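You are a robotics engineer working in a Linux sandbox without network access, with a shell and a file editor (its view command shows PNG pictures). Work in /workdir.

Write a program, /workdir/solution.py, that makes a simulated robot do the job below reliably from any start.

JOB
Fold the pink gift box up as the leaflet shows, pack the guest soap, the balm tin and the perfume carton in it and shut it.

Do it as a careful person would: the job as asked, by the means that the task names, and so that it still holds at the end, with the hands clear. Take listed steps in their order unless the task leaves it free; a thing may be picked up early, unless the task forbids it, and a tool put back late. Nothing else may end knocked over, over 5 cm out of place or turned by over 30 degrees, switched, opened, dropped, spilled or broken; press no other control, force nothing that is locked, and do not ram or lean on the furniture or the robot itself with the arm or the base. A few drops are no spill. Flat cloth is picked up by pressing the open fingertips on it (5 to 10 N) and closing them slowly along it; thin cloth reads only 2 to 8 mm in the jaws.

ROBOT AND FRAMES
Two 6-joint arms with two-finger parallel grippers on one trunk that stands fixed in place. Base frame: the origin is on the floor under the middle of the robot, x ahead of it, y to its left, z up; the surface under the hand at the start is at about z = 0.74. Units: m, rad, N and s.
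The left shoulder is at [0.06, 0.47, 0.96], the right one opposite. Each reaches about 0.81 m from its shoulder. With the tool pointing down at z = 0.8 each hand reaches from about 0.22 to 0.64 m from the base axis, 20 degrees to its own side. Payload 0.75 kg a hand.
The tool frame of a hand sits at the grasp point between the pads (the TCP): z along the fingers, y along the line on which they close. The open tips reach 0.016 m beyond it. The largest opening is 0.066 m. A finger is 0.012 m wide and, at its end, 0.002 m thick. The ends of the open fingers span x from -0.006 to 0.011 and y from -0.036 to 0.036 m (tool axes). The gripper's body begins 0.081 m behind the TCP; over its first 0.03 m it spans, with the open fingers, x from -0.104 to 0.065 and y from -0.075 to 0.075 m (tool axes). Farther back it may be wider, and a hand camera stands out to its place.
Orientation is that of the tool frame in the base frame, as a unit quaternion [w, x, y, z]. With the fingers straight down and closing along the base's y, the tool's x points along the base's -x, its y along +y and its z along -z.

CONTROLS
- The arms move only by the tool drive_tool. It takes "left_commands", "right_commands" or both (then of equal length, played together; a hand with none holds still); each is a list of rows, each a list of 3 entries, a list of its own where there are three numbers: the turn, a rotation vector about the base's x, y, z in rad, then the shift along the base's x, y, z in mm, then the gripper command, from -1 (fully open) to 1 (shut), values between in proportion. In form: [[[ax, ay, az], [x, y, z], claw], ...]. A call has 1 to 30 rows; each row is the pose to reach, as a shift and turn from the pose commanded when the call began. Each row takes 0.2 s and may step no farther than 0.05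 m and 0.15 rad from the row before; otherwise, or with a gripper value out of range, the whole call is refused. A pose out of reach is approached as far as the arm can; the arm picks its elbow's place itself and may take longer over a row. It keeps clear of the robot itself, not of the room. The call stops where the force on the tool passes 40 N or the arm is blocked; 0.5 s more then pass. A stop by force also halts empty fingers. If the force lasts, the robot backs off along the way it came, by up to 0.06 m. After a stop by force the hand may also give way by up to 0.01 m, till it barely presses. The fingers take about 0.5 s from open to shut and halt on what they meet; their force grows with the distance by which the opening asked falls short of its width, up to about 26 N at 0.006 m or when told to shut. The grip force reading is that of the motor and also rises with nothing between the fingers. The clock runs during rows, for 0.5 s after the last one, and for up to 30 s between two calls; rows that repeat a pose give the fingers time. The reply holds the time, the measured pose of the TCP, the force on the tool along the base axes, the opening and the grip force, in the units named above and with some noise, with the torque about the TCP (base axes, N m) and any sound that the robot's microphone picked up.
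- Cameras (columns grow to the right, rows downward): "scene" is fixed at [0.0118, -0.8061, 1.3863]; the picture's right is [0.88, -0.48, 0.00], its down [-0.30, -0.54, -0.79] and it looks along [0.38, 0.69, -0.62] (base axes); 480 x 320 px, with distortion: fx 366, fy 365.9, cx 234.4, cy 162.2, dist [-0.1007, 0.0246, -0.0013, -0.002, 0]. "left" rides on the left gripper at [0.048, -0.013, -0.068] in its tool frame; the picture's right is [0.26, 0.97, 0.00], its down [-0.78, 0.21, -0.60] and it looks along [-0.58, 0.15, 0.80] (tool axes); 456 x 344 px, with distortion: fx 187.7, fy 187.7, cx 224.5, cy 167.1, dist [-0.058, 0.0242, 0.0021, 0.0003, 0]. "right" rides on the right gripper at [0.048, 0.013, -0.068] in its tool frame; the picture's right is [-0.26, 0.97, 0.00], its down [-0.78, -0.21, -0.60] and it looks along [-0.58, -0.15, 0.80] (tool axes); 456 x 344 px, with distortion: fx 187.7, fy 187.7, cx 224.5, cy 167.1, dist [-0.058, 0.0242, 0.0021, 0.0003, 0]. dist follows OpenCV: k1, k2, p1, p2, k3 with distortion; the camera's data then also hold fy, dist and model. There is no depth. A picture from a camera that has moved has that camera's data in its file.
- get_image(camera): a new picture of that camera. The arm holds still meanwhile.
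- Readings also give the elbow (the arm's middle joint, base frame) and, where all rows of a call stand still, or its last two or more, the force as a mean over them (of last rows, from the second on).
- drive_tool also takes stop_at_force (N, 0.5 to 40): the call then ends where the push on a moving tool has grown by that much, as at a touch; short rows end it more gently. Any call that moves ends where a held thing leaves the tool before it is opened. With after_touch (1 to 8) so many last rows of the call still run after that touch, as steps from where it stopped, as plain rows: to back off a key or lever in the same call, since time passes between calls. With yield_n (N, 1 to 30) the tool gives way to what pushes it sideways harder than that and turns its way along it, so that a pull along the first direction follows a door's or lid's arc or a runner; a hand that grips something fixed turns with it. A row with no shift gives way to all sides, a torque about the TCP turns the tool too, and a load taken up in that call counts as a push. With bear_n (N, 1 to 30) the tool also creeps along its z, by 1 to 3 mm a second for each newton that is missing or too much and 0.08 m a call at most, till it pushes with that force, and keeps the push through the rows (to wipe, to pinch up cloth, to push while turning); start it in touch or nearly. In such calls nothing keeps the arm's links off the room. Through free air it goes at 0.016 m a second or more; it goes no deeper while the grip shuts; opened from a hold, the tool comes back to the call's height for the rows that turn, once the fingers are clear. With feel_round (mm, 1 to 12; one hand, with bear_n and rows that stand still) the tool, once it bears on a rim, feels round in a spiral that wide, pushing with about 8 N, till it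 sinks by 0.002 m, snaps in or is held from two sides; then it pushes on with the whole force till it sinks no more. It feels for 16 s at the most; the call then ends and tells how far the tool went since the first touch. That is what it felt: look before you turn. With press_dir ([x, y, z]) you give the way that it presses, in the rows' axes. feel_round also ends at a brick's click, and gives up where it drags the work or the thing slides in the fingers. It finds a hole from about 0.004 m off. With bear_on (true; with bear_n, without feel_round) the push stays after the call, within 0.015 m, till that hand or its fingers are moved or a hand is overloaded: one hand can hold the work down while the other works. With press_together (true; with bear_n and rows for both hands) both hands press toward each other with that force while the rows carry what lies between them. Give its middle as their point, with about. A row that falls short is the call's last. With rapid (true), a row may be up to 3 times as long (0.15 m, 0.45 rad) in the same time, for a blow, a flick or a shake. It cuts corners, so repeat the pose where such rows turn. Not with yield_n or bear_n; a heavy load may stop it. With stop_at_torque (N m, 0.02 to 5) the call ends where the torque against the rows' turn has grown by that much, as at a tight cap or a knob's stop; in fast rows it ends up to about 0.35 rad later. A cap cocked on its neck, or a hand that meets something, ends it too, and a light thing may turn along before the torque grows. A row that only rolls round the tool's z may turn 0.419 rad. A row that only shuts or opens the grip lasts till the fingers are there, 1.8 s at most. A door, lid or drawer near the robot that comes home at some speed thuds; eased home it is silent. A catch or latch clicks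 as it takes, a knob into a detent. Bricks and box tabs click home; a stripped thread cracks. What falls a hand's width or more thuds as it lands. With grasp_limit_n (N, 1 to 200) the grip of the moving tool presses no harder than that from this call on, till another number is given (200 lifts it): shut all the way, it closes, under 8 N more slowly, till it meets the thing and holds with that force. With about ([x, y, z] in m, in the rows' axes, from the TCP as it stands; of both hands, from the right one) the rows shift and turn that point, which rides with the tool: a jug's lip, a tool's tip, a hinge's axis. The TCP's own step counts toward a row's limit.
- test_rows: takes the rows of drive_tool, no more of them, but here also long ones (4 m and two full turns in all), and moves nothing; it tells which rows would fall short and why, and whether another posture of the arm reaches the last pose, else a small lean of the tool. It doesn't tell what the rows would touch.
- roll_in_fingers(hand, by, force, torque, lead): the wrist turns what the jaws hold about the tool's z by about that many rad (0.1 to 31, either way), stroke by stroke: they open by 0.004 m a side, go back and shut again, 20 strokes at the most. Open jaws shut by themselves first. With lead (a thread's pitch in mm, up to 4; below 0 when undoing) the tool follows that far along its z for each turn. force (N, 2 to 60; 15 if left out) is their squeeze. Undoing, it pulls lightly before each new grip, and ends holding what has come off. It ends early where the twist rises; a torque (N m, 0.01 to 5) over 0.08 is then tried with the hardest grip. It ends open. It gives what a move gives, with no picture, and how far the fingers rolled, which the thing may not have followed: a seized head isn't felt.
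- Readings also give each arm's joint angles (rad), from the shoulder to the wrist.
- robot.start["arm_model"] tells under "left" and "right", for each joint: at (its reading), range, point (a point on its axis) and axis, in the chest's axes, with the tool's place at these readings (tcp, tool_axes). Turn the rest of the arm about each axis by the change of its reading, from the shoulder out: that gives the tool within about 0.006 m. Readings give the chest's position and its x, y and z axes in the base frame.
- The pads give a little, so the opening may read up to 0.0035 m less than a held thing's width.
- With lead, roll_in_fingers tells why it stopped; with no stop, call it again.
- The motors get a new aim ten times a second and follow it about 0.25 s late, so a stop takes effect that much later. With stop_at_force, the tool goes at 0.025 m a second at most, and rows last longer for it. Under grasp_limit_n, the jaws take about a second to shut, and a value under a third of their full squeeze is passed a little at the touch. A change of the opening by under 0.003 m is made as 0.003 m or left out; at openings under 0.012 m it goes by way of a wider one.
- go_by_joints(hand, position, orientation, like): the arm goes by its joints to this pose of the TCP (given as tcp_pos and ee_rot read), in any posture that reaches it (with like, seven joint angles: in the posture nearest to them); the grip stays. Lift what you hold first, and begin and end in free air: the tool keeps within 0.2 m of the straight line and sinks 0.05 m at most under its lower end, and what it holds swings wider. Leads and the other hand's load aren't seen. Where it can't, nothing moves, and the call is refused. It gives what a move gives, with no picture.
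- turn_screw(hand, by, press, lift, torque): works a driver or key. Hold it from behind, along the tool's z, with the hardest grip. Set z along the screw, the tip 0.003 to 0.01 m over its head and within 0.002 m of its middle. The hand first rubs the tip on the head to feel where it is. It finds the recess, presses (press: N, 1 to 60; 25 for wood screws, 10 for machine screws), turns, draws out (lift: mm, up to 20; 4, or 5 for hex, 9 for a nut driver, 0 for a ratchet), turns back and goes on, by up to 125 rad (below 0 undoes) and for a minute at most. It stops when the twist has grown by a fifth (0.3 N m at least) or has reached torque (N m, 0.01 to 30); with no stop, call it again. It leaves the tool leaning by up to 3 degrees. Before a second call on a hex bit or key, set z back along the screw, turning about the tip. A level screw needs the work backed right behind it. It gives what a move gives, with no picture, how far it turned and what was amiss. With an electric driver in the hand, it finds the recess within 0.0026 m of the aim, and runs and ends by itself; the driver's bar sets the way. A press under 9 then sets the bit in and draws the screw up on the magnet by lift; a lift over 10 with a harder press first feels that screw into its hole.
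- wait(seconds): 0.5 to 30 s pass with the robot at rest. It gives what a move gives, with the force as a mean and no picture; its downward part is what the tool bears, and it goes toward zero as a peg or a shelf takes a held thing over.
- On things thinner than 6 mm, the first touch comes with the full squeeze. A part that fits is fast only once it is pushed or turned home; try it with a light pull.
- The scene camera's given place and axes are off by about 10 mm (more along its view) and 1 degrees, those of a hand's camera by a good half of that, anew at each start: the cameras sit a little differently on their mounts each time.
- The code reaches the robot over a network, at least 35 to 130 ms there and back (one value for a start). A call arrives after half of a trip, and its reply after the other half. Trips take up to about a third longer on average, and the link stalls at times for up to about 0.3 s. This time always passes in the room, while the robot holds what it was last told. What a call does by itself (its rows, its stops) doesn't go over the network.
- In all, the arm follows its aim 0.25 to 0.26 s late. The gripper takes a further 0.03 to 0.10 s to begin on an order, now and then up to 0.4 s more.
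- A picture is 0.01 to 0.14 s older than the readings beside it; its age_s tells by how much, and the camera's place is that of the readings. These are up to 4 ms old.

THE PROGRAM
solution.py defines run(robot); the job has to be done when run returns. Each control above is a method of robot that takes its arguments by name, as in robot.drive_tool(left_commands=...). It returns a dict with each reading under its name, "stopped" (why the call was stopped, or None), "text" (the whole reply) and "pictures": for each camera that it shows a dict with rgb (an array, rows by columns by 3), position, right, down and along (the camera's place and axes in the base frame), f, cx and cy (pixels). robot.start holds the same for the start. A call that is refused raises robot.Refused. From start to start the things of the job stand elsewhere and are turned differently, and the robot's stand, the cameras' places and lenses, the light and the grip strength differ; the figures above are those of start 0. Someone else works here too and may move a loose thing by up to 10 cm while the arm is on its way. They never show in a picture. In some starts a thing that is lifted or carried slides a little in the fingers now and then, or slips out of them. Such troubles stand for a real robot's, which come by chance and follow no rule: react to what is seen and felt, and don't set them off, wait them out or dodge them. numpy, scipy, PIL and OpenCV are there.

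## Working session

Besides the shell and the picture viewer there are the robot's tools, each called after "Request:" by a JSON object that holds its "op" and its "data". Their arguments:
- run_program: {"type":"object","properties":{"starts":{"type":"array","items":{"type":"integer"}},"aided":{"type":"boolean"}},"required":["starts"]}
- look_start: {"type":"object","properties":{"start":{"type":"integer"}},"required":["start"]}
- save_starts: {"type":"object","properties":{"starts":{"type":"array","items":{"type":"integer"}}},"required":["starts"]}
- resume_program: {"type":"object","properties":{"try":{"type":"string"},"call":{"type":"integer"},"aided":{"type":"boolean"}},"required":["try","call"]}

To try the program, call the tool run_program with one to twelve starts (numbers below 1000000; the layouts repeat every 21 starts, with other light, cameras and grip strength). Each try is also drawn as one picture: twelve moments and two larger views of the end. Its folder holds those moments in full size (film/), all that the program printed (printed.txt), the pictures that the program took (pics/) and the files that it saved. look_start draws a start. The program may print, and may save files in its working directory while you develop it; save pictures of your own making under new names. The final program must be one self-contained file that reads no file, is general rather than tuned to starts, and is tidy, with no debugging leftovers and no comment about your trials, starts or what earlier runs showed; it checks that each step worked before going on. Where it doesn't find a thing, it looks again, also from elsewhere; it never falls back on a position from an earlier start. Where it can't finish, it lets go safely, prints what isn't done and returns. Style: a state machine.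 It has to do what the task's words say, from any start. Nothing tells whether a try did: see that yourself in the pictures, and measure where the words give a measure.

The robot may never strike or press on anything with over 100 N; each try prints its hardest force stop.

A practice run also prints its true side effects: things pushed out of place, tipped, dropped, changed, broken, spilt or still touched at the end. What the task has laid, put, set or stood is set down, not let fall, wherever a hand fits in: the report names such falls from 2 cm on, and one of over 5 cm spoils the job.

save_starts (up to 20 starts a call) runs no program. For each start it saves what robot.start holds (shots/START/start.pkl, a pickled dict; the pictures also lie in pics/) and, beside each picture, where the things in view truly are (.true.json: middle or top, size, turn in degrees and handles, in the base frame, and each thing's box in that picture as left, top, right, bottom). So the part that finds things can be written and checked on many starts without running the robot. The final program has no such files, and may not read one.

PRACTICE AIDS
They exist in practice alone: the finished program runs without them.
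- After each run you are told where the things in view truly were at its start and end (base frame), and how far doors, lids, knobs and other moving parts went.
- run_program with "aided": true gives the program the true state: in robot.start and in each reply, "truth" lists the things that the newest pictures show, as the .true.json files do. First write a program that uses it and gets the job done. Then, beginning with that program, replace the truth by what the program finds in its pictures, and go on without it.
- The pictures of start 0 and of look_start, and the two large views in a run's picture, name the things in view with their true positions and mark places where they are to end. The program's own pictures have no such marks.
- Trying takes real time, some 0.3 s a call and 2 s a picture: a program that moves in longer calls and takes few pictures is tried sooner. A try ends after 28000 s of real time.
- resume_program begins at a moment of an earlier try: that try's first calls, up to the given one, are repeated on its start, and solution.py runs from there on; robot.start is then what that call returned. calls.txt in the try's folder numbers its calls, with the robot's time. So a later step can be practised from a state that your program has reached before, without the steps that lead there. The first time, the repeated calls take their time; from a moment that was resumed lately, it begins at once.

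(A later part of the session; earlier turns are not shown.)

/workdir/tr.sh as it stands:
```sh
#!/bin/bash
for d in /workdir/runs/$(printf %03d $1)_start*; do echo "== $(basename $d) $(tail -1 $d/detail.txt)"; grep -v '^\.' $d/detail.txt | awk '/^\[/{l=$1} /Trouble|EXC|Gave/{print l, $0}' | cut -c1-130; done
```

```bash
cd /workdir && cat src/20_model.py src/30_vision.py
```

```text
# ---------------------------------------------------------------- the things

CARD = 3.0
SIDE_X, WALL_Y, WALL, EAR_Y = 86.5, 56.5, 41.3, 53.3
TOP_Y, INNER_Y, INNER = -97.8, -104.5, 38.0
LID_Y, FLAP_Y, FLAP = 97.5, 200.7, 32.3
WING_X, WING = 82.3, 32.7

# A panel's corners in the flat blank run anticlockwise; its crease joins the last to the first.
Panel = namedtuple("Panel", "name parent corners")


def cut_panels():
    def whole(half):
        return half + [(-x, y) for x, y in half[::-1]]

    panels = [
        ("floor", None, whole([(SIDE_X, -WALL_Y), (SIDE_X, WALL_Y)])),
        ("front", "floor", whole([(-86.7, -WALL_Y), (-86.7, TOP_Y)])),
        ("top", "front", whole([(-82.5, TOP_Y), (-82.5, INNER_Y)])),
        ("inner", "top", whole([(-82.3, INNER_Y), (-82, -142.5), (-65, -142.5), (-63, -145.5),
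                                (-32, -145.5), (-30, -142.5)])),
        ("back", "floor", whole([(86.6, WALL_Y), (86.6, LID_Y)])),
        ("lid", "back", whole([(WING_X, LID_Y), (WING_X, FLAP_Y)])),
        ("flap", "lid", whole([(77.2, FLAP_Y), (65.5, 233)]))]
    paired = [
        ("side", "floor", [(SIDE_X, -EAR_Y), (127.8, -EAR_Y), (127.8, EAR_Y), (SIDE_X, EAR_Y)]),
        ("front ear", "side", [(90, -EAR_Y), (90, -105.4), (115.8, -105.4), (125.8, -84.7),
                               (125.8, -EAR_Y)]),
        ("back ear", "side", [(125.8, EAR_Y), (125.8, 82.5), (115.6, 102.4), (90, 102.4),
                              (90, EAR_Y)]),
        ("wing", "lid", [(WING_X, 103.3), (95.4, 109.7), (106.4, 123.6), (115, 140.4),
                         (115, 181.4), (WING_X, 193.9)])]
    for (name, parent, corners), end in product(paired, (1, -1)):
        panels.append(((name, end), (parent, end) if parent == "side" else parent,
                       [(end * x, y) for x, y in corners[::end]]))
    return [Panel(name, parent, V(*[(x, y, CARD / 2) for x, y in corners]))
            for name, parent, corners in panels]


def edge_samples(spacing=4.0):
    """Points along the panels' edges: their panel, flat position and edge direction."""
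    samples = []
    for index, panel in enumerate(PANELS):
        for a, b in zip(panel.corners, np.roll(panel.corners, -1, 0)):
            count = int((norm(b - a) - 2) / spacing)
            samples += [(index, a + (b - a) * (k + 0.75) / (count + 0.5), unit(b - a))
                        for k in range(count)]
    return [np.array(column) for column in zip(*samples)]


PANELS = cut_panels()
PANEL_INDEX = {panel.name: index for index, panel in enumerate(PANELS)}
EDGE_PANEL, EDGE_POINT, EDGE_ALONG = edge_samples()


def spoken(name):
    return name if isinstance(name, str) else ("right " if name[1] > 0 else "left ") + name[0]


def sprung_back(angle):
    """The angle at which a crease comes to rest after it was folded this far."""
    return 0.575 * min(angle, 172) - 9


class Box:
    """The box's place (x, y, yaw) and the angle of each crease, by its panel's name."""

    def __init__(self, values):
        self.values = np.zeros(len(PANELS) + 2)
        self.values[:len(values)] = values

    def __getitem__(self, name):
        return self.values[PANEL_INDEX[name] + 2]

    def __setitem__(self, name, angle):
        self.values[PANEL_INDEX[name] + 2] = angle

    def update(self, angles):
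        for name, angle in angles.items():
            self[name] = angle

    @property
    def place(self):
        return self.values[:3]

    def moved(self, place):
        return Box(np.r_[place, self.values[3:]])

    def frames(self):
        """For each panel the turn and shift that take it from the flat blank into the world."""
        turns, shifts = [Rz(self.values[2])], [V(*self.values[:2], 0)]
        for panel, angle in zip(PANELS[1:], np.radians(self.values[3:])):
            parent, pivot = PANEL_INDEX[panel.parent], panel.corners[0]
            turns.append(turns[parent] @ rot(np.sign(pivot - panel.corners[-1]) * angle))
            shifts.append(shifts[parent] + (turns[parent] - turns[-1]) @ pivot)
        return np.array(turns), np.array(shifts)

    def polygons(self):
        return [panel.corners @ R.T + t for panel, R, t in zip(PANELS, *self.frames())]

    def edges(self):
        """The edge samples in the world, and their panels' axes."""
        turns, shifts = self.frames()
        turns = turns[EDGE_PANEL]
        return np.einsum("nij,nj->ni", turns, EDGE_POINT) + shifts[EDGE_PANEL], turns


Gift = namedtuple("Gift", "name width length height")
SOAP = Gift("guest soap", 42, 66, 19)
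CARTON = Gift("perfume carton", 34, 78, 20)
TIN = Gift("balm tin", 44, 44, 19)
GIFTS = SOAP, CARTON, TIN


def gift_corners(gift):
    """The rim of a gift's underside and top in its own frame."""
    if gift is TIN:
        rim = np.transpose(cs(np.arange(0, 360, 20)))
    else:
        rim = V((-1, -1), (1, -1), (1, 1), (-1, 1))
    return V(*[(x * gift.width / 2, y * gift.length / 2, z)
               for z in (0, gift.height) for x, y in rim])


# The leaflet's board: its foot lies on its own y axis and it leans back toward its x.
LEAFLET = V((0, 210, 0), (0, -210, 0), (134, -210, 265), (134, 210, 265))
# The edge of the platform that carries the arms.
PLATFORM_X, PLATFORM_Z = 177, 93


# ---------------------------------------------------------------- seeing

# The table top as a grid of cells.
CELL = 4
GROUND = np.stack(np.meshgrid(np.arange(100., 900, CELL), np.arange(-760., 760, CELL), 0,
                              indexing="ij"), -1)[:, :, 0]


def camera_pose(picture):
    u, _, vt = np.linalg.svd(V(picture["right"], picture["down"], picture["along"]).T)
    return 1000 * V(*picture["position"]) - TABLE, u @ vt


def grown(mask, size):
    """The mask widened by size pixels, or narrowed if size is negative."""
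    disc = cv2.getStructuringElement(cv2.MORPH_ELLIPSE, (2 * abs(size) + 1,) * 2)
    return (cv2.dilate if size > 0 else cv2.erode)(mask.astype(np.uint8), disc) > 0


def filled(mask):
    """The mask without its holes and its thin lines."""
    solid = np.uint8(grown(grown(mask, -1), 1))
    cv2.drawContours(solid, cv2.findContours(solid, cv2.RETR_EXTERNAL, cv2.CHAIN_APPROX_SIMPLE)[0], -1, 1, -1)
    return solid > 0


class View:
    """An undistorted picture, its camera and its pixels sorted by colour."""

    def __init__(self, picture, arm=None):
        self.arm = arm
        if arm:
            self.joints, self.width = arm.joints, arm.width
        self.eye, self.axes = arm.eye(arm.joints) if arm else camera_pose(picture)
        self.focus = V(picture["f"], picture.get("fy", picture["f"]))
        self.centre = V(picture["cx"], picture["cy"])
        lens = np.c_[np.r_[np.diag(self.focus), [[0, 0]]], np.r_[self.centre, 1]]
        rgb = cv2.undistort(np.float32(picture["rgb"]), lens, V(*picture.get("dist", [0] * 5)))
        self.shape = rgb.shape[:2]

        # Colours count relative to the blue table's, which cancels the camera's cast.
        r, g, b = cv2.split(np.log(cv2.GaussianBlur(rgb, (0, 0), 0.8) + 4))
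        bluish = (b - r > 0.07) & (g > 3.8)
        red, blue, light = r - g, b - g, g
        cast = [np.median(c[bluish]) if bluish.sum() > 1500 else usual
                for c, usual in ((red, -0.12), (blue, 0.12), (light, 4.8))]
        red, blue, light = red - cast[0], blue - cast[1], light - cast[2]
        self.table = (red - blue < np.minimum(0.15, 0.22 + 0.15 * light)) & (red < 0.13) & (light > -1.1)
        self.pink = ((red > 0.27 - 0.15 * np.minimum(light, 0)) & (light > -0.8)
                     & (red + 2 * blue > 0.06) & (red - 2 * blue > 0.36))
        self.pale = ~self.table & ~self.pink & (light > -0.1)
        olive = (blue < -0.17) & (red + 0.2 * blue < 0.095) & (light > -0.5)
        golden = (blue < -0.3) & (red > 0.17) & (light > -1)
        cream = filled(self.pale | olive | golden)
        self.gifts = {SOAP: (blue < -0.08) & (red < 0.14), TIN: (blue < -0.12) & (red > 0.14),
                      CARTON: (red > 0.4) & (red - 2 * blue < 0.36) & (light < 0)}
        self.blobs = {SOAP: cream, TIN: cream, CARTON: filled(grown(grown(self.gifts[CARTON], 2), -2))}
        sharp = cv2.GaussianBlur(rgb, (0, 0), 0.6)
        self.grey = sharp.mean(2)
        self.redness = sharp[..., 0] - np.exp(cast[0]) * sharp[..., 1]

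    def pixels(self, points, error=np.zeros(6)):
        """Where the points show, with the camera turned and shifted by error."""
        return self.project((points - self.eye - error[3:]) @ rot(np.radians(error[:3])) @ self.axes)

    def project(self, points):
        return points[..., :2] / np.maximum(points[..., 2:], 5) * self.focus + self.centre

    def hit(self, pixels, height):
        """Where the rays through the pixels come down to a height."""
        rays = ((pixels - self.centre) / self.focus) @ self.axes[:, :2].T + self.axes[:, 2]
        return self.eye + rays * (height - self.eye[2]) / np.minimum(rays[..., 2:], -1e-3)

    def correct(self, error):
        self.eye, self.axes = self.eye + error[3:], rot(np.radians(error[:3])) @ self.axes

    def cover(self, solids, zoom=1, error=np.zeros(6)):
        """The pixels that convex solids, given by their corners, cover."""
        mask = np.zeros(np.multiply(self.shape, zoom), np.uint8)
        corners = np.int32(16 * ((self.pixels(np.vstack(solids), error) + 0.5) * zoom - 0.5))
        for part in np.split(corners, np.cumsum([len(solid) for solid in solids[:-1]], dtype=int)):
            cv2.fillConvexPoly(mask, cv2.convexHull(part), 1, shift=4)
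        return mask.view(bool)

    def support(self, solids, good, bad):
        """How many more good pixels than bad ones the solids cover."""
        mask = self.cover(solids)
        return np.count_nonzero(mask & good) - np.count_nonzero(mask & bad)

    def from_above(self, image, height=0):
        """An image's values on the grid of the table, for things of that height."""
        at = np.float32(self.pixels(GROUND + height * UP))
        return cv2.remap(np.float32(image), at, None, cv2.INTER_LINEAR)


def sample(image, pixels, order=1):
    return map_coordinates(image, [pixels[..., 1], pixels[..., 0]], order=order)


def across(project, points, along, outward):
    """The pixels of edge points and the unit vectors there that lead out across the edge."""
    pixels = project(points)
    normals = unit(project(points + 0.1 * along) - pixels)[:, ::-1] * V(1, -1)
    side = np.sum(normals * (project(points + 0.1 * outward) - pixels), 1, keepdims=True)
    return pixels, np.where(side < 0, -normals, normals)


def find_edges(image, inside, outside, pixels, normals, reach):
    """Where along each normal the image falls from an inside pixel to an outside one."""
    steps = np.arange(-reach - 3, reach + 3.1, 0.5)
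    line = pixels[:, None] + steps[:, None] * normals[:, None]
    values = sample(image, line)
    fall = values[:, 4:-6] - values[:, 6:-4]
    before, here, after = fall[:, :-2], fall[:, 1:-1], fall[:, 2:]
    merit = (here * (here >= before) * (here > after) / (1 + (steps[6:-6] / reach) ** 2)
             * sample(inside, line[:, 2:-10], 0) * sample(outside, line[:, 12:], 0))
    best = np.arange(len(line)), merit.argmax(1)
    found = merit[best] > 2
    shift = steps[6:-6][best[1]] + (0.25 * (before - after) / (before + after - 2 * here - 1e-6))[best]
    return found, (pixels + shift[:, None] * normals)[found], normals[found]


def climb(score, x, steps, halvings=3):
    """Raise score(x) by trying steps along each coordinate, ever shorter ones."""
    best, moves = score(x), np.diag(np.asarray(steps, float))
    for _ in range(halvings):
        before = -np.inf
        while best > before:
            before = best
            for move in np.r_[moves, -moves]:
                value = score(x + move)
                if value > best:
                    best, x = value, x + move
        moves = moves / 2
    return best, x


def refine(errors, x, prior, spread, scale, noise):
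    """One robust Gauss-Newton step; values with no spread stay as they are."""
    free = spread > 0
    e = errors(x)
    J = np.transpose([(errors(x + 1e-3 * d) - e) / 1e-3 for d in np.diag(spread)[free]])
    away, step = (x - prior)[free] / spread[free], np.zeros(free.sum())
    for _ in range(6):
        weighted = J.T / (1 + ((e + J @ step) / scale) ** 2) / noise ** 2
        step = -np.linalg.solve(weighted @ J + np.eye(len(step)), weighted @ e + away)
    return x + step @ np.diag(spread)[free]


def outline_marks(view, box, error, reach):
    """Match the model's outline with the edges between card and table in a view."""
    points, turns = box.edges()
    along, face = np.einsum("nij,nj->ni", turns, EDGE_ALONG), turns[..., 2]
    pixels, normals = across(lambda p: view.pixels(p, error), points, along, np.cross(along, face))
    free = ~sample(view.cover(box.polygons(), 3, error), (pixels + normals + 0.5) * 3 - 0.5, 0)
    # The outline runs along the outer face of upright card and along the top of level card.
    outer = np.sign(np.sum((view.pixels(points + face, error) - pixels) * normals, 1))
    depth = CARD / 2 * outer * (1 - face[:, 2] ** 2) + 1.1 * face[:, 2] * np.abs(face[:, 2])
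    pixels = view.pixels(points + depth[:, None] * face, error)
    found, pixels, normals = find_edges(view.redness, view.pink, view.table,
                                        pixels[free], normals[free], reach)
    index = np.flatnonzero(free)[found]
    return index, depth[index, None], pixels, normals


def fit_outline(views, box, spread, camera_spread, reaches):
    """Fit the box and the cameras to the outline: the box, the cameras' errors, the matches."""
    size = len(box.values)
    x = prior = np.r_[box.values, np.zeros(6 * len(views))]
    spread = np.r_[spread, np.tile(np.repeat(camera_spread, 3), len(views))]

    def errors(x):
        points, turns = Box(x[:size]).edges()
        return np.concatenate([
            np.sum((view.pixels(points[i] + depth * turns[i, :, 2], error) - pixels) * normals, 1)
            for view, error, (i, depth, pixels, normals) in zip(views, x[size:].reshape(-1, 6), marks)])

    for reach in reaches:
        marks = [outline_marks(view, Box(x[:size]), error, reach)
                 for view, error in zip(views, x[size:].reshape(-1, 6))]
        x = refine(errors, x, prior, spread, reach / 3, reach * 0.7)
    return Box(x[:size]), x[size:].reshape(-1, 6), np.count_nonzero(np.abs(errors(x)) < 1)


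def find_blank(views):
    """The flat blank's rough place, from its shape alone."""
    votes = sum(view.from_above(1.0 * view.pink - view.table - view.pale) for view in views)
    best = -np.inf, None
    for yaw in range(-180, 180, 6):
        shape = np.zeros((129, 129), np.float32)
        for corners in Box((0, 0, yaw)).polygons():
            cv2.fillPoly(shape, [np.int32(corners[:, 1::-1] / CELL + 64.5)], 1)
        match = cv2.filter2D(votes, -1, shape, borderType=cv2.BORDER_CONSTANT)
        if match.max() > best[0]:
            best = match.max(), GROUND.reshape(-1, 3)[match.argmax()] + V(0, 0, yaw)
    return Box(best[1])


def locate_camera(view, blank):
    """Put the view's camera where the flat blank shows it to be; tell if that worked."""
    seen = climb(lambda place: view.support(Box(place).polygons(), view.pink, view.table),
                 blank.place, (24, 24, 6))[1]
    turn = Rz(blank.place[2] - seen[2])
    view.eye = turn @ (view.eye - seen * V(1, 1, 0)) + blank.place * V(1, 1, 0)
    view.axes = turn @ view.axes
    _, errors, matches = fit_outline([view], blank, 0 * blank.values, (4, 20) if view.arm else (1, 15),
                                     (18, 12, 8, 5, 3, 2, 2))
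    view.correct(errors[0])
    return matches > 90 and misfit([view], blank) < 0.02


def misfit(views, box, leaflet=None):
    """The share of the model's pixels in which the views contradict it."""
    wrong = right = 0
    for view in views:
        mask = view.cover(box.polygons())
        pink = view.pink if leaflet is None else view.pink & ~view.cover([placed(LEAFLET, leaflet)])
        labels = cv2.connectedComponents(np.uint8(grown(pink, -1)))[1]
        card = np.isin(labels, labels[mask]) & (labels > 0)
        wrong += np.count_nonzero(grown(mask, -2) & view.table | card & ~grown(mask, 2))
        right += np.count_nonzero(mask & view.pink)
    return (wrong + 10) / (right + 10)


def measure_box(views, box, unsure, search=False):
    """Fit the box to the views; of the creases, only the unsure ones may have changed much."""
    def score(values):
        polygons = Box(values).polygons()
        return sum(view.support(polygons, view.pink, view.table) for view in views)

    def slide(values, shifts):
        place = max((values[:3] + shift for shift in shifts), key=lambda p: score(np.r_[p, values[3:]]))
        return np.r_[climb(lambda p: score(np.r_[p, values[3:]]), place, (12, 12, 4))[1], values[3:]]

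    far = product(range(-120, 121, 30), range(-120, 121, 30), range(-45, 46, 15))
    values = slide(box.values, far if search else [ZERO])
    spread = np.r_[30, 30, 10, np.full(len(PANELS) - 1, 2.0)]
    for index in (PANEL_INDEX[name] + 2 for name in unsure):
        tries = np.tile(values, (17, 1))
        tries[1:, index] = np.arange(0, 121, 8)
        values = max(tries, key=lambda v: score(v) - 2 * abs(v[index] - box.values[index]))
        spread[index] = 15
    fitted = fit_outline(views, Box(slide(values, [ZERO])), spread, (0.15, 0.7), (8, 5, 3, 2, 2))[0]
    return Box(np.where(spread > 2, fitted.values, box.values))


def finger_edges(arm, width):
    """Points on the fingers' outline in the tool frame, with the way along and out."""
    edges = []
    for s, (back, front, tip, slope, flare) in ((arm.side, (-2.37, 7.44, 17.25, 0.102, 0.249)),
                                                (-arm.side, (-2.48, 7.29, 17.75, 0.203, 0.199))):
        corner, outer = V(back, s * width / 2, tip), V(front, s * (width / 2 + 2), tip)
        for start, along, outward, distances in (
                (corner, V(-slope, 0, -1), V(-1, 0, 0), np.arange(2, 40, 3)),
                (corner, V(1, 0, 0), UP, np.linspace(2, 8, 6)),
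                (outer, V(0.27, s * flare, -1), V(1, s, 0), np.arange(4, 32, 2.5))):
            edges += [(start + d * along, along, outward) for d in distances]
    return np.array(edges).transpose(1, 0, 2)


def finger_errors(arm, views, reach):
    """Find the fingers' outline; gives a function that tells how far a camera mount misses it."""
    def project(points, error=arm.mount_error):
        eye, axes = arm.eye_in_hand(error)
        return views[0].project((points - eye) @ axes)

    marks = []
    for view in views:
        points, along, outward = finger_edges(arm, view.width)
        behind = view.table | view.pink | view.pale
        dark = view.grey < 0.6 * np.median(view.grey[behind])
        found, pixels, normals = find_edges(-view.grey, dark, behind & ~dark,
                                            *across(project, points, along, outward), reach)
        marks.append((points[found], pixels, normals))
    points, pixels, normals = map(np.vstack, zip(*marks))
    return lambda error: np.sum((project(points, error) - pixels) * normals, 1)


OFFSET_SPREAD = np.radians([0.9, 0.7, 0.7, 2.5, 2, 2.5])
MOUNT_SPREAD = V(0.6, 0.6, 0.6, 4, 4, 4)


def fit_mount(arm, views):
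    """Find how the camera sits on the hand from where the fingers show."""
    for reach in (24, 16, 10, 6, 4, 3):
        arm.mount_error = refine(finger_errors(arm, views, reach), arm.mount_error, 0,
                                 MOUNT_SPREAD, reach / 3, reach)


def calibrate(arms, sightings, blank):
    """Fit the joints' offsets and the cameras' mounts to where the cameras were found.

    sightings holds a list for each place that the blank has had, the present one last:
    the views with their cameras' poses in the box frame. Gives the blank and the typical miss.
    """
    fingers = [finger_errors(arm, [view for group in sightings for view, _, _ in group
                                   if view.arm is arm][-6:], 3) for arm in arms]

    def misses(x):
        for arm, values in zip(arms, x[:24].reshape(2, 12)):
            arm.offset, arm.mount_error = values[:6], values[6:]
        out = []
        for group, place in zip(sightings, x[24:].reshape(-1, 3)):
            for view, eye, axes in group:
                p, R = view.arm.eye(view.joints)
                ahead = placed(V(eye + 130 * axes[:, 2]), place)[0] - p - 130 * R[:, 2]
                out.append(np.r_[3 * np.degrees(rotvec(Rz(place[2]) @ axes @ R.T)), ahead])
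        return np.ravel(out)

    def errors(x):
        return np.concatenate([misses(x)] + [f(arm.mount_error) for f, arm in zip(fingers, arms)])

    def place_from(view, eye, axes):
        p, R = view.arm.eye(view.joints)
        turn = R @ axes.T
        return V(*(p - turn @ eye)[:2], np.degrees(np.arctan2(turn[1, 0], turn[0, 0])))

    places = np.ravel([place_from(*group[0]) for group in sightings])
    x = np.r_[np.ravel([(arm.offset, arm.mount_error) for arm in arms]), places]
    spread = np.r_[np.tile(np.r_[OFFSET_SPREAD, MOUNT_SPREAD], 2), [200] * len(places)]
    for scale in (30, 10, 4, 2, 2):
        x = refine(errors, x, np.r_[np.zeros(24), places], spread, scale, 1)
    return Box(x[-3:]), np.percentile(np.abs(misses(x)), 80)


def find_leaflet(views, blank, room):
    """The leaflet's place, from the part of the table that it hides; None if there is none."""
    classes = []
    for view in views:
        spots = view.hit(np.dstack(np.indices(view.shape)[::-1]), 0)
        printed = view.pale | view.pink & ~view.cover(blank.polygons())
        classes.append((view, printed & (room.on_table(spots) > 0)))

    def score(place):
        return sum(view.support([placed(LEAFLET, place)], printed, view.table)
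                   for view, printed in classes)

    guesses = np.array(list(product(range(480, 800, 60), range(-400, 401, 100), (-35, 0, 35))))
    support, place = climb(score, max(guesses, key=score), (32, 32, 12), 5)
    return place if support > 3000 else None


def find_table(views):
    """The outline of the table top as far as it has been seen: rows (a, b, c) of a x + b y + c < 0."""
    seen = np.zeros(GROUND.shape[:2], bool)
    for view in views:
        steep = norm(GROUND - view.eye, axis=2) < 2.6 * view.eye[2]
        seen |= steep & grown(view.from_above(grown(view.table, -1)) > 0.5, -4)
    return ConvexHull(GROUND[grown(seen, 4)][:, :2]).equations


def fit_gift(views, gift, place):
    """Fit a gift's outline near a place: how well it fits (up to 1) and its place."""
    classes = [(view, view.blobs[gift], ~view.blobs[gift] & (view.table | view.pink))
               for view in views]
    corners = gift_corners(gift)

    def score(place):
        return sum(view.support([placed(corners, place)], good, bad) for view, good, bad in classes)

    starts = [place + V(0, 0, turn) for turn in ((0,) if gift is TIN else (0, 45, 90, 135))]
    support, place = max((climb(score, start, (8, 8, 12), 5) for start in starts), key=lambda f: f[0])
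    area = sum(np.count_nonzero(view.cover([placed(corners, place)])) for view in views)
    return support / (area + 20), place


def find_gift(views, gift, room):
    """The place of the blob on the table that is most like the gift, or None."""
    best = 0.35, None
    for view in views:
        count, labels, stats, middles = cv2.connectedComponentsWithStats(np.uint8(view.blobs[gift]))
        own = np.bincount(labels[view.gifts[gift]], minlength=count)
        for area, share, middle in zip(stats[1:, 4], own[1:], middles[1:]):
            if area < 60 or share < 0.45 * area:
                continue
            place = view.hit(middle, gift.height / 2)
            size = np.count_nonzero(view.cover([placed(gift_corners(gift), place)]))
            if room.free(place) > 0 and 0.5 * size < area < 1.6 * size:
                quality, place = fit_gift([view], gift, place)
                mask = view.cover([placed(gift_corners(gift), place)])
                around = (view.table | view.pink)[grown(mask, 4) & ~grown(mask, 2)]
                quality -= (1 - around.mean()) / 2 + norm(place[:2] - view.eye[:2]) / 4000
                if quality > best[0]:
                    best = quality, place
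    return best[1]
```

```bash
cd /workdir && cat src/40_plan.py src/45_poses.py src/47_stages.py
```

```text
# ---------------------------------------------------------------- room to work

# Balls (x, y, z, radius in the tool frame) that hold the rail, body, cameras and open fingers.
HAND_BALLS = V(*[(0, y, -80, 28) for y in (-48, -24, 0, 24, 48)],
               (-5, 0, -115, 38), (0, 0, -160, 35), (0, 0, -200, 42),
               (-88, 0, -110, 32), (-50, 0, -118, 15), (50, 13, -72, 15), (50, -13, -72, 15),
               (7, 30, -42, 19), (7, -30, -42, 19), (3, 0, 0, 15))


def hand_balls(pose):
    return HAND_BALLS[:, :3] @ np.swapaxes(pose.R, -1, -2) + pose.p[..., None, :]


def beyond(*gaps):
    """The distance from a solid, given the distances beyond its faces; below 0 inside."""
    return norm(np.maximum(gaps, 0), axis=0) + np.minimum(np.max(gaps, 0), 0)


def off_platform(points):
    return beyond(points[..., 0] - PLATFORM_X, points[..., 2] - PLATFORM_Z)


def viewpoint(arm, target, distance, tilt=35, spin=0, lean=0, ahead=0):
    """The pose in which the camera sees the target between the fingertips, or ahead of them."""
    R = aim(90 * arm.side, tilt, (90 + spin) * arm.side) @ Ry(lean)
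    eye = arm.mount[0]
    return Pose(target - R @ (eye + distance * Ry(-ahead) @ unit(TIP * UP - eye)), R, FULL_OPEN)


class Room:
    """The table's outline and the leaflet's place."""

    def __init__(self, table=None, leaflet=None):
        self.table, self.leaflet = table, leaflet

    def on_table(self, points):
        """How far inside the table's edge the points lie."""
        return -(points[..., :2] @ self.table[:, :2].T + self.table[:, 2]).max(-1)

    def off_leaflet(self, points):
        if self.leaflet is None:
            return np.full(points.shape[:-1], np.inf)
        x, y, z = np.moveaxis((points - self.leaflet * V(1, 1, 0)) @ Rz(self.leaflet[2]), -1, 0)
        depth, half, height = LEAFLET[3]
        return beyond((z * depth - x * height) / np.hypot(depth, height), np.abs(y) - half, z - height)

    def free(self, points):
        """How far the spots under the points are from the table's edge and the leaflet."""
        return np.minimum(self.on_table(points), self.off_leaflet(points * V(1, 1, 0)))

    def margin(self, arm, pose):
        """The room (mm) that a hand has in a pose; a joint near its limit counts as little room."""
        joints, room = arm.solve(pose.p, pose.R)
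        balls = hand_balls(pose)
        gaps = np.minimum(off_platform(balls), self.off_leaflet(balls)) - HAND_BALLS[:, 3]
        return np.minimum(gaps.min(-1), np.minimum(200 * room + 8, 130 * (joints[..., 4] - 0.15)))


# ---------------------------------------------------------------- hand poses in the box frame

LEADING, TRAILING = 1, -1


def touch(arm, point, azimuth, tilt, width=0, force=ZERO, finger=0, roll=90, lean=0):
    """The pose that has a fingertip (or the middle between the two) at a point."""
    R = aim(azimuth, tilt, roll * arm.side) @ Ry(lean)
    tip = V(2.5 - 5 * np.sign(lean), arm.side * finger * (width / 2 + 1), TIP)
    return Pose(V(*point) - R @ tip, R, width, V(*force))


class Leaf(namedtuple("Leaf", "name hinge azimuth depth hold hold_tilt width lean levers",
                      defaults=(0, ((7, 20), (15, 26))))):
    """A panel that lies flat: the hand comes along the azimuth, over its edge to its hinge,
    while the other hand's fingertips pin the card down at the spot hold."""

    def point(self, out, up):
        return V(*self.hinge, up) - out * V(*cs(self.azimuth), 0)

    def sight(self):
        """The point to look at in order to measure the panel."""
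        return V(*self.hinge, 10) * V(0.33, 0.7, 1)

    def pin(self, arm):
        return touch(arm, (*self.hold, 4), self.azimuth + 180, self.hold_tilt)

    def lever(self, arm, inset, tilt, width):
        """The leading tip stands inside the hinge, the trailing one beyond the edge."""
        return touch(arm, self.point(-inset, 3), self.azimuth, tilt, width, ZERO, LEADING,
                     lean=self.lean)

    def wedge(self, arm, out, up, push_in=0, push_up=0, tilt=42):
        force = V(*cs(self.azimuth), 0) * push_in + push_up * UP
        return touch(arm, self.point(out, up), self.azimuth, tilt, self.width, force, TRAILING,
                     lean=0.6 * self.lean)

    def under(self, arm, angle, radius, force, tilt):
        """The trailing tip pushes on the underside of the panel, raised by an angle."""
        c, s = cs(angle)
        return self.wedge(arm, radius * c + 2 * s, 1.5 + radius * s - 2 * c, force * s, force * c, tilt)


def side_leaf(end):
    return Leaf(("side", end), (SIDE_X * end, 0), 90 + 90 * end, WALL, (-42 * end, 0), 36, 60, 0)


def wing_leaf(end, lean=0):
    return Leaf(("wing", end), (WING_X * end, 152), 90 + 90 * end, WING, (-24 * end, 116), 38, 40, lean)


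TOP_LEAF = Leaf("top", (0, TOP_Y), 90, 44.7, (0, -70), 44, 50, 0, ((1, 22), (8, 28)))
FLAP_LEAF = Leaf("flap", (0, FLAP_Y), -90, FLAP, (0, 120), 40, 40, 0)


def side_point(end, angle, up, y):
    """A point on a side wall that stands at an angle."""
    c, s = cs(angle)
    return V(end * (SIDE_X + up * c), y, 1.5 + up * s)


def side_grip(arm, end, angle):
    return touch(arm, side_point(end, angle, 22, 20), 90 + 90 * end, 6 if angle < 80 else 2)


def ear_grip(arm, end, way, angle, side_angle=80):
    """The fingers pinch the front (way -1) or back (way 1) ear, turned in by an angle."""
    (c, s), (side_c, side_s) = cs(angle), cs(side_angle)
    point = side_point(end, side_angle, 22, way * (EAR_Y + 41 * c))
    return touch(arm, point + 41 * s * V(-end * side_s, 0, side_c), 90 + 90 * end,
                 min(90 - side_angle, 12), roll=arm.side * end * way * (90 - angle))


def ear_squeeze(arm, end, angle, spare=0):
    """The jaws span the corner between a side wall and its back ear, turned in by an angle."""
    c, s = cs(90 - angle / 2)
    point = V(end * SIDE_X, EAR_Y, 24) + (28 * c - 8) * V(-end * s, -c, 0)
    return touch(arm, point, 90 + 90 * end, 2, 56 * s + 3 * c + spare, roll=-arm.side * end * angle / 2)


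def floor_pin(arm, end):
    """The fingertips pin the floor down while the other hand works at an end."""
    return touch(arm, (-22 * end, 24, 4), 90 * end - 90, 38)


def brace(arm, end, width, height=4, force=0):
    """One tip stands on the floor of the box; the other finger draws a side wall upright."""
    R = Ry(-6 * end) @ aim(-90, 27)
    tip = V(5, -np.sign(R[0, 1]) * end * (width / 2 + 1), TIP)
    return Pose(V(44 * end, 14, height) - R @ tip, R, width, -force * UP)


def nip(arm, angle, width=0, up=32, force=0, bend=76):
    """The fingers pinch the standing inner wall while the front wall is raised by an angle."""
    (c, s), (c2, s2) = cs(angle), cs(angle + bend)
    point = -40, -WALL_Y - WALL * c - up * c2, 1.5 + WALL * s + up * s2
    return touch(arm, point, 90, 90 - 0.8 * angle - bend, width, force * V(0, s, c))


def before_front(arm, y, z, tilt=50):
    return touch(arm, (0, y, z), 90, tilt, 64, ZERO, TRAILING)


def front_push(arm, angle, force):
    c, s = cs(angle)
    pose = before_front(arm, -WALL_Y - 29 * c - 2.5 * s, 1.5 + 29 * s - 2.5 * c,
                        np.interp(angle, (20, 80), (50, 58)))
    return pose.pushing(0, force * s, force * c)


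def span(arm, trailing, leading):
    """The pose that has the two tips at two points that lie along the box's y."""
    _, y, z = leading - trailing
    tilt = max(np.degrees(np.arctan2(z, arm.side * y)), 0)
    return touch(arm, trailing, 90 * arm.side, tilt, np.hypot(y, z) - 2, ZERO, TRAILING)


def front_roll(arm, dip, height, gap=0, out=24):
    """One tip holds the front wall up; the other lies on the inner wall, which dips by an angle."""
    (c, s), (top_c, top_s) = cs(dip), cs(min(dip, 0))
    return span(arm, V(0, -59, height), V(0, -WALL_Y + 6.7 * top_c + out * c + (2 + gap) * s,
                                          42.8 - 6.7 * top_s - out * s + (2 + gap) * c))


def front_grip(arm, tip=0):
    """The fingers pinch the finished front wall, with the box tipped forward by an angle."""
    c, s = cs(tip)
    return touch(arm, (0, -58 + 5 * c - 24 * s, 5 * s + 24 * c), 90, 3 + tip)


def lid_point(back, lid, out, off=2.5):
    """A point off the lid's outer face, and the direction into that face."""
    (c, s), (c2, s2) = cs(back), cs(back + lid)
    normal = V(0, -s2, c2)
    return V(0, WALL_Y + 41 * c + out * c2, 1.5 + 41 * s + out * s2) - off * normal, normal


def behind_lid(arm, y, z):
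    return touch(arm, (0, y, z), -90, 50)


def lid_push(arm, back, lid, out, width=0, force=0, off=2.5):
    point, (_, y, z) = lid_point(back, lid, out, off)
    tilt = np.interp(back + lid, (65, 98, 115, 140), (55, 60, 60, 46))
    return touch(arm, point, -90, tilt, width, force * V(0, y, max(z, 0)), LEADING)


def straddle(arm, lid, x=0, out=56):
    """One tip holds the back wall up; the other lies on the lid."""
    return span(arm, V(x, 59.5, np.interp(lid, (65, 90), (32, 20))),
                lid_point(90, lid, out)[0] + V(x, 0, 0))


def rim_hold(arm, y=-41, z=48):
    """The flat of the fingers lies on top of the front wall."""
    return touch(arm, (0, y, z), 90, 68, 30, roll=0)


def before_flap(arm, y, z):
    return touch(arm, (0, y, z), 90, 60)


def flap_push(arm, lid, flap, force=0, off=2.5):
    c, s = cs(90 + lid + flap)
    normal = V(0, -s, c)
    point = lid_point(90, lid, FLAP_Y - LID_Y, 0)[0] + 19 * V(0, c, s) - off * normal
    return before_flap(arm, *point[1:]).pushing(*force * normal)


# Where each gift is to lie in the box, turned as the hand needs it.
BERTH = {SOAP: V(-47, 3, 0), TIN: V(3, 3, 50), CARTON: V(49, 3, 0)}


def gift_grip(arm, lean=15, cant=0):
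    """A grip across a gift's width, in its own frame, leaning about the jaws' line or canted."""
    R = aim(90 * arm.side, lean) @ about(0, np.radians(cant))
    return Pose((10 + 0.2 * abs(cant)) * UP - R @ V(2.5, 0, TIP - 3), R)


# ---------------------------------------------------------------- where the work is done

# The hands work on what faces them, so the box is turned between the stages of the job.
Stage = namedtuple("Stage", "box poses lean")


def facing(arm, yaw):
    """Which end of the box (the sign of its x) points toward an arm."""
    return arm.side if wrap(yaw) < 0 else -arm.side


def leaf_poses(arm, other, leaf):
    return [(arm, leaf.lever(arm, 14, -23, 56)), (arm, leaf.lever(arm, 6, 3, 56).raised(60)),
            (arm, leaf.wedge(arm, leaf.depth + 10, 0)), (other, leaf.pin(other)),
            (arm, leaf.wedge(arm, -0.6 * leaf.depth, 15, tilt=25))]


def end_poses(arms, yaw, lean):
    """The telling poses for the sides and ears or, given a lean of the hands, for the wings."""
    poses = []
    for arm, other in (arms, arms[::-1]):
        end = facing(arm, yaw)
        poses += leaf_poses(arm, other, side_leaf(end) if lean is None else wing_leaf(end, lean))
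        if lean is None:
            poses += [(arm, ear_grip(arm, end, way, angle)) for way in (1, -1) for angle in (0, 160)]
        else:
            poses += [(arm, ear_squeeze(arm, end, angle)) for angle in (76, 172)]
            poses.append((other, floor_pin(other, end)))
        if end < 0:
            poses.append((arm, side_grip(arm, end, 70 if lean is None else 88)))
    return poses


def front_poses(right, left):
    return leaf_poses(right, left, TOP_LEAF) + [
        (right, nip(right, 38)), (right, before_front(right, -135, 10)),
        (right, front_roll(right, -22, 30, 10, 20)), (left, side_grip(left, -1, 70)),
        (left, brace(left, 1, 60, 75)), (left, brace(left, -1, 60))]


def lid_poses(right, left):
    return leaf_poses(left, right, FLAP_LEAF) + [
        (right, front_grip(right).raised(50)), (right, rim_hold(right, -80, 53)),
        (right, before_flap(right, -95, 80)), (left, behind_lid(left, 235, 12)),
        (left, straddle(left, 90)), (left, side_grip(left, -1, 88))] + [
        (arm, gift_grip(arm).at(BERTH[gift]).raised(55))
        for arm, gift in ((left, SOAP), (left, TIN), (right, CARTON))]


def plan_stage(room, box, choices):
    """The best place for the box among the choices (yaw, poses, lean, handicap)."""
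    corners = np.vstack(box.moved(ZERO).polygons())
    best = -np.inf, None
    for yaw, poses, lean, handicap in choices:
        places = V(*product(range(260, 500, 10), range(-120, 121, 15), range(yaw - 28, yaw + 29, 7)))
        feet = np.vstack([corners[:4]] + [pose.p for _, pose in poses if pose.p[2] < 45])
        margins = [room.margin(arm, pose.at(places)) for arm, pose in poses]
        margins += [room.off_leaflet(placed(corners, places)).min(1),
                    room.on_table(placed(feet, places)).min(1) + 10,
                    off_platform(placed(corners, places)).min(1) + 35]
        score = (np.minimum(np.min(margins, 0), 30) - 0.15 * np.abs(places[:, 2] - yaw) - handicap
                 - 0.01 * norm(places[:, :2] - box.place[:2], axis=1))
        if score.max() > best[0]:
            best = score.max(), Stage(box.moved(places[score.argmax()]), poses, lean)
    if best[0] < -15:
        raise GiveUp("there is no room to work on the box")
    return best[1]


def plan_stages(room, arms, blank):
    """Where the box is to lie for its sides, its front, its wings and its lid."""
    sides = plan_stage(room, blank, [
        (yaw, end_poses(arms, yaw, None), 0, 0.2 * abs(wrap(yaw - blank.place[2])) - 15)
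        for yaw in (-90, 90)])
    box = Box(sides.box.values)
    for name in product(("side", "front ear", "back ear"), (1, -1)):
        box[name] = 70
    front = plan_stage(room, box, [(0, front_poses(*arms), 0, 0)])
    box = Box(front.box.values)
    for name in ("front", "top", "inner"):
        box[name] = 90
    wings = plan_stage(room, box, [(yaw, end_poses(arms, yaw, lean), lean, handicap)
                                   for yaw, lean, handicap in ((-90, -12, 0), (-90, -25, 3), (90, 0, 6))])
    return [sides, front, wings, plan_stage(room, box, [(0, lid_poses(*arms), 0, 0)])]


def route(room, box, goal):
    """Places that lead the box to a goal and keep it off the leaflet and on the table."""
    change = np.r_[goal[:2] - box.place[:2], wrap(goal[2] - box.place[2])]
    count = 2 + int(max(norm(change[:2]) / 20, abs(change[2]) / 8))
    points, floor = box.moved(ZERO).edges()[0][::5], PANELS[0].corners
    detours = V(*product(range(-60, 61, 10), range(-60, 61, 10), [0]))
    places = []
    for t in np.arange(1, count) / count:
        tries = box.place + change * t + detours
        gap = np.minimum(room.off_leaflet(placed(points, tries)).min(1),
                         room.on_table(placed(floor, tries)).min(1) + 25)
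        places.append(tries[np.argmax(2 * np.minimum(gap, min(25, 100 * t)) - norm(detours, axis=1))])
    return places + [box.place + change]


def drag_poses(room, arms, places):
    """For each hand, the poses that keep its fingertips on one spot of the sliding blank."""
    def poses(arm, y, tilt):
        spot = V(0, y, 4) + Rz(-(places[0, 2] + places[-1, 2]) / 2) @ V(0, -78 * arm.side, 0)
        return [touch(arm, tip, 75 * arm.side, tilt) for tip in placed(V(spot), places)[:, 0]]

    def margin(ways):
        return min(20, *[room.margin(arm, pose) for arm in arms for pose in ways[arm]])

    return max(({arm: poses(arm, y, tilt) for arm in arms}
                for tilt, y in product((28, 38, 15), (40, 0, 80, -40, 120))), key=margin)


def swept(room, box, stage):
    """Points that the box and the low parts of the hands cover on the way to a stage and in it."""
    points = placed(box.moved(ZERO).edges()[0][::3], [box.place] + route(room, box, stage.box.place))
    balls = np.array([hand_balls(pose.at(stage.box.place)) for _, pose in stage.poses])
    rims = balls[:, :, None] + HAND_BALLS[:, 3, None, None] * Rz(np.arange(0, 360, 45))[..., 0]
    low = rims[balls[..., 2] - HAND_BALLS[:, 3] < 28]
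    return np.vstack([points.reshape(-1, 3), low.reshape(-1, 3)])[:, :2]


def turned_alike(gift, place):
    """The places that look the same as this one."""
    return place + np.outer(np.arange(0, 360, 15 if gift is TIN else 180), UP)


def gift_room(keep_out, gift, places):
    """How far a gift at each of the places is from the points in the tree keep_out."""
    spine = V(*[(0, y * (gift.length - gift.width) / 2, 0) for y in (-1, 0, 1)])
    return keep_out.query(placed(spine, places)[..., :2])[0].min(-1) - 0.65 * gift.width


def carry_room(room, arm, grip, places):
    """The room that a hand has for bringing a gift to each of the places."""
    pose = grip.at(places)
    return np.minimum(room.margin(arm, pose), room.margin(arm, pose.raised(130)))


def choose_grip(room, arm, gift, place, goal=None):
    """The least slanted grip that has room, if possible at the goal too, and its frame."""
    places, choices = turned_alike(gift, place), []
    for lean, cant in product((15, 0, -15, 30, -30), (0, 8, -8, 16, -16)):
        grip = gift_grip(arm, lean, cant)
        pose = grip.at(places)
        margin = np.minimum(room.margin(arm, pose), room.margin(arm, pose.raised(70)))
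        merit = (np.minimum(margin, 22) - 0.5 * abs(cant) - 0.1 * abs(lean - 15)
                 - np.abs(arm.solve(pose.p, pose.R)[0][:, 5]))
        if goal is not None:
            merit += 12 * (carry_room(room, arm, grip, goal) > 10)
        choices.append((merit.max(), grip, places[merit.argmax()]))
    return max(choices, key=lambda choice: choice[0])[1:]


def choose_spot(room, keep_out, arm, grip, gift, place, others):
    """A place nearby where the gift is out of the way and easy to pick up again."""
    spots = V(*product(range(240, 680, 20), range(-560, 561, 20), range(0, 360, 45)))
    gaps = [gift_room(keep_out, gift, spots), room.free(placed(gift_corners(gift), spots)).min(1)]
    gaps += [carry_room(room, arm, pose, spots) for pose in (grip, gift_grip(arm))]
    gaps += [norm(spots[:, :2] - other[:2], axis=1) - 60 for other in others]
    pose = grip.at(spots)
    merit = (np.minimum(np.min(gaps, 0), 45) - 0.03 * norm(spots[:, :2] - place[:2], axis=1)
             - 2 * np.abs(arm.solve(pose.p, pose.R)[0][:, 5]))
    return spots[merit.argmax()]
```

```bash
cd /workdir && ./tr.sh 58; grep -h "STOP" runs/058_start*/detail.txt | cut -c1-200 | sed 's/[0-9.]\+/N/g' | sort | uniq -c | sort -rn | head -30
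```

```text
== 058_start10 .86 rest:1363 l[-333.4 -84.5 308.4] e[-0.4 -1.2 4.3] w65.5 |
[32] Trouble at 'clear': the balm tin isn't in the fingers
== 058_start12 calls 525 pics 159 cpu 49 clock 1176.2
[318] Trouble at 'wings': the edge of the right wing slipped off the finger
[429] Trouble at 'pack': stopped in row 7 (left hand): the held thing left the tool; the commanded pose is now the measured one
== 058_start13 calls 586 pics 166 cpu 52 clock 1357.0
[42] Trouble at 'clear': the guest soap isn't in the fingers
[307] Trouble at 'wings': the edge of the right wing slipped off the finger
[350] Trouble at 'wings': the edge of the left wing slipped off the finger
[364] Trouble at 'wings': the edge of the left wing slipped off the finger
[387] Trouble at 'wings': the edge of the left wing slipped off the finger
[402] Trouble at 'wings': the edge of the left wing slipped off the finger
== 058_start15 .115 drag:1598 r[82.5 75.6 53.1] e[0. -0.7 -0.9] w0.0 l[-66. 27. 56.] e[0.3 1.6 2. ] w0.0 | @=(392,27,-95)
[32] Trouble at 'clear': the guest soap isn't in the fingers
[44] Trouble at 'clear': the guest soap isn't in the fingers
[76] Trouble at 'clear': the balm tin isn't in the fingers
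== 058_start18 calls 367 pics 114 cpu 49 clock 868.4
[363] Gave up: 6 tries failed at: creasing the back ears. Not done: folding the box, packing the guest soap, packing the perfume c
== 058_start2 calls 362 pics 112 cpu 47 clock 856.8
[358] Gave up: 6 tries failed at: creasing the back ears. Not done: folding the box, packing the guest soap, packing the perfume c
== 058_start20 calls 469 pics 141 cpu 47 clock 1059.3
== 058_start27 calls 519 pics 156 cpu 49 clock 1175.4
[392] Trouble at 'flap': stopped in row 7 (left hand): the force on the tool passed its limit at 43 N (the readings are from after
== 058_start5 calls 499 pics 147 cpu 48 clock 1177.5
[374] Trouble at 'flap': stopped in row 8 (left hand): the force on the tool passed its limit at 44 N (the readings are from after
== 058_start6 calls 532 pics 158 cpu 50 clock 1245.9
[324] Trouble at 'wings': the edge of the right wing slipped off the finger
== 058_start7   GIFT balm tin [573.8 339.3  35. ] [-11.2   0.3  13. ]
[42] Trouble at 'clear': the balm tin isn't in the fingers
== 058_start9 calls 493 pics 147 cpu 47 clock 1102.9
      4    STOP stopped in row N (right hand): the held thing left the tool; the commanded pose is now the measured one ['roll:N', 'work:N', 'go:N', 'move:N']
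      1    STOP stopped in row N (right hand): the held thing left the tool; the commanded pose is now the measured one ['tuck:N', 'work:N', 'go:N', 'move:N']
      1    STOP stopped in row N (left hand): the held thing left the tool; the commanded pose is now the measured one ['pack:N', 'put:N', 'go:N', 'move:N']
      1    STOP stopped in row N (left hand): the force on the tool passed its limit at N N (the readings are from after the  ['swing:N', 'work:N', 'go:N', 'move:N']
      1    STOP stopped in row N (left hand): the force on the tool passed its limit at N N (the readings are from after the  ['lever:N', 'work:N', 'go:N', 'move:N']
      1    STOP stopped (right hand): the held thing left the tool; the commanded pose is now the measured one ['work:N', 'go:N', 'move:N', 'move:N']
```

```bash
cd /workdir && for s in 2 18 5 27; do echo == $s; grep -n -B2 -A4 "STOP" runs/058_start$s/detail.txt | cut -c1-170; done
```

```text
== 2
290-.304 pin:1391 l[-23.5 26.6 3.3] e[-1.5 0.1 -0.6] w0.0 |
291-.305 tuck:1847 r[78. 46. 68.8] e[0.6 -0.4 0.1] w66.0 |
292:   STOP stopped in row 8 (right hand): the held thing left the tool; the commanded pose is now the measured one ['tuck:1848', 'work:1343', 'go:1339', 'move:2033']
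293-.308 tuck:1848 r[83.8 32.9 24.8] e[-1.2 2. 1.1] w6.6 | @=(286,-4,-90) s+=92 be+=172
294-.309 tuck:1851 r[77.2 44.8 68.7] e[0.8 1.6 0. ] w53.9 | be+=101
295-.310 look:1399 r[93.3 -52.1 177.6] e[-0.4 0.8 4.6] w65.8 l[-83.8 -42.3 200.3] e[11.3 10.9 26.9] w66.0 |
296-  LOOK err[5.6 5.9 0.3] mis 0.001 be+ 73/101 |
== 18
246-.271 roll:1820 r[-3.9 -42.5 20. ] e[-6.4 0.4 -10.2] w32.8 | @=(403,13,2) front=88 top=98 inner=38 s-=90
247-.272 roll:1820 r[-3.6 -43.9 16.4] e[-6.1 0.7 -8.9] w28.6 | @=(404,8,2) inner=46
248:   STOP stopped in row 3 (right hand): the held thing left the tool; the commanded pose is now the measured one ['roll:1820', 'work:1343', 'go:1339', 'move:2033']
249:   STOP stopped (right hand): the held thing left the tool; the commanded pose is now the measured one ['work:1343', 'go:1339', 'move:2033', 'move:301']
250-.274 roll:1820 r[-3.1 -47.5 12.2] e[-5.6 0. -9.6] w20.7 | @=(404,7,2) inner=61
251-.275 roll:1820 r[-3.6 -47.8 12.4] e[-6.1 2.5 -7. ] w20.7 |
252-.276 lock:1826 r[2.7 -41.3 25.1] e[0.2 8.7 11.8] w20.6 | @=(410,12,2) tilt=5 back=4 lid=2
253-.277 lock:1831 r[2. -43.2 15.3] e[-0.5 6.8 8.4] w26.0 | @=(410,9,2) tilt=0 inner=53 back=0 lid=0
== 5
252-.269 roll:1820 r[-4.2 -38.6 27.7] e[-6.7 4.3 -2.6] w33.1 | front=84 top=84 inner=44
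253-.270 roll:1820 r[-4.8 -45. 17.1] e[-7.3 -0.4 -8.3] w28.1 | @=(392,-9,3) front=88 top=98 s-=90
254:   STOP stopped in row 3 (right hand): the held thing left the tool; the commanded pose is now the measured one ['roll:1820', 'work:1343', 'go:1339', 'move:2033']
255-.272 roll:1820 r[-4.7 -48.6 12.2] e[-7.2 -1.1 -9.8] w20.5 | inner=61
256-.273 roll:1820 r[-4.4 -48.3 13.3] e[-6.9 2. -6.2] w20.5 |
257-.274 lock:1826 r[1.1 -46. 17. ] e[-1.4 4. 3.5] w20.5 | @=(397,-7,4) tilt=2 top=96 back=2
258-.275 lock:1831 r[1.4 -50.8 4.1] e[-1.1 -0.8 -2.8] w25.9 | @=(398,-13,3) tilt=0 top=98 inner=58 back=0
--
382-.390 pin:1391 r[2.5 118.1 4.1] e[0. -1.9 -0.8] w0.0 |
383-.391 swing:1686 l[4.4 228.3 23.9] e[1.9 -1.1 -4.3] w40.5 |
384:   STOP stopped in row 8 (left hand): the force on the tool passed its limit at 44 N (the readings are from after the  ['swing:1688', 'work:1343', 'go:1339', 'move:20
385-.392 swing:1688 l[9.3 225.5 15.2] e[-0. -0. 0.] w40.0 |
386-Trouble at 'flap': stopped in row 8 (left hand): the force on the tool passed its limit at 44 N (the readings are from after the stop); the commanded pose is now the 
387-[393] 944.4 recover
388-.393 let_go:1373 r[6.5 78.2 78.7] e[3.7 4.9 10.9] w0.0 |
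== 27
263-.279 roll:1820 r[-5.4 -42.1 19.9] e[-7.9 0.8 -8.9] w32.9 | @=(397,-40,2) front=88 top=98 inner=33 s-=90
264-.280 roll:1820 r[-4.1 -45.6 13.4] e[-6.6 -1. -10.4] w26.9 | @=(398,-43,2) inner=48
265:   STOP stopped in row 3 (right hand): the held thing left the tool; the commanded pose is now the measured one ['roll:1820', 'work:1343', 'go:1339', 'move:2033']
266-.282 roll:1820 r[-3.8 -48. 11.4] e[-6.3 -0.4 -9. ] w21.0 | inner=60
267-.283 roll:1820 r[-3.8 -48.2 11.3] e[-6.3 2.2 -6.7] w20.3 |
268-.284 lock:1826 r[1.1 -47.4 14.3] e[-1.4 2.6 2.3] w20.6 | @=(402,-42,3) tilt=1
269-.285 lock:1831 r[0.6 -50. 2.3] e[-1.9 -0. -3.2] w25.5 | @=(403,-47,3) tilt=0 inner=58
--
391-.394 lever:1667 l[2.2 215.5 3.3] e[-0.3 -1.7 1.6] w45.5 |
392-.395 lever:1669 l[3.1 215.5 2.7] e[0.6 1.8 0.7] w38.5 | @=(398,-37,1)
393:   STOP stopped in row 7 (left hand): the force on the tool passed its limit at 43 N (the readings are from after the  ['lever:1676', 'work:1343', 'go:1339', 'move:20
394-.396 lever:1676 l[3.1 215.2 3.2] e[-0. 0. 0.] w38.1 |
395-Trouble at 'flap': stopped in row 7 (left hand): the force on the tool passed its limit at 43 N (the readings are from after the stop); the commanded pose is now the 
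396-[397] 915.7 recover
397-.397 let_go:1373 l[9. 217.3 91.4] e[4.8 -2.9 8.4] w49.7 | @=(398,-38,1)
```

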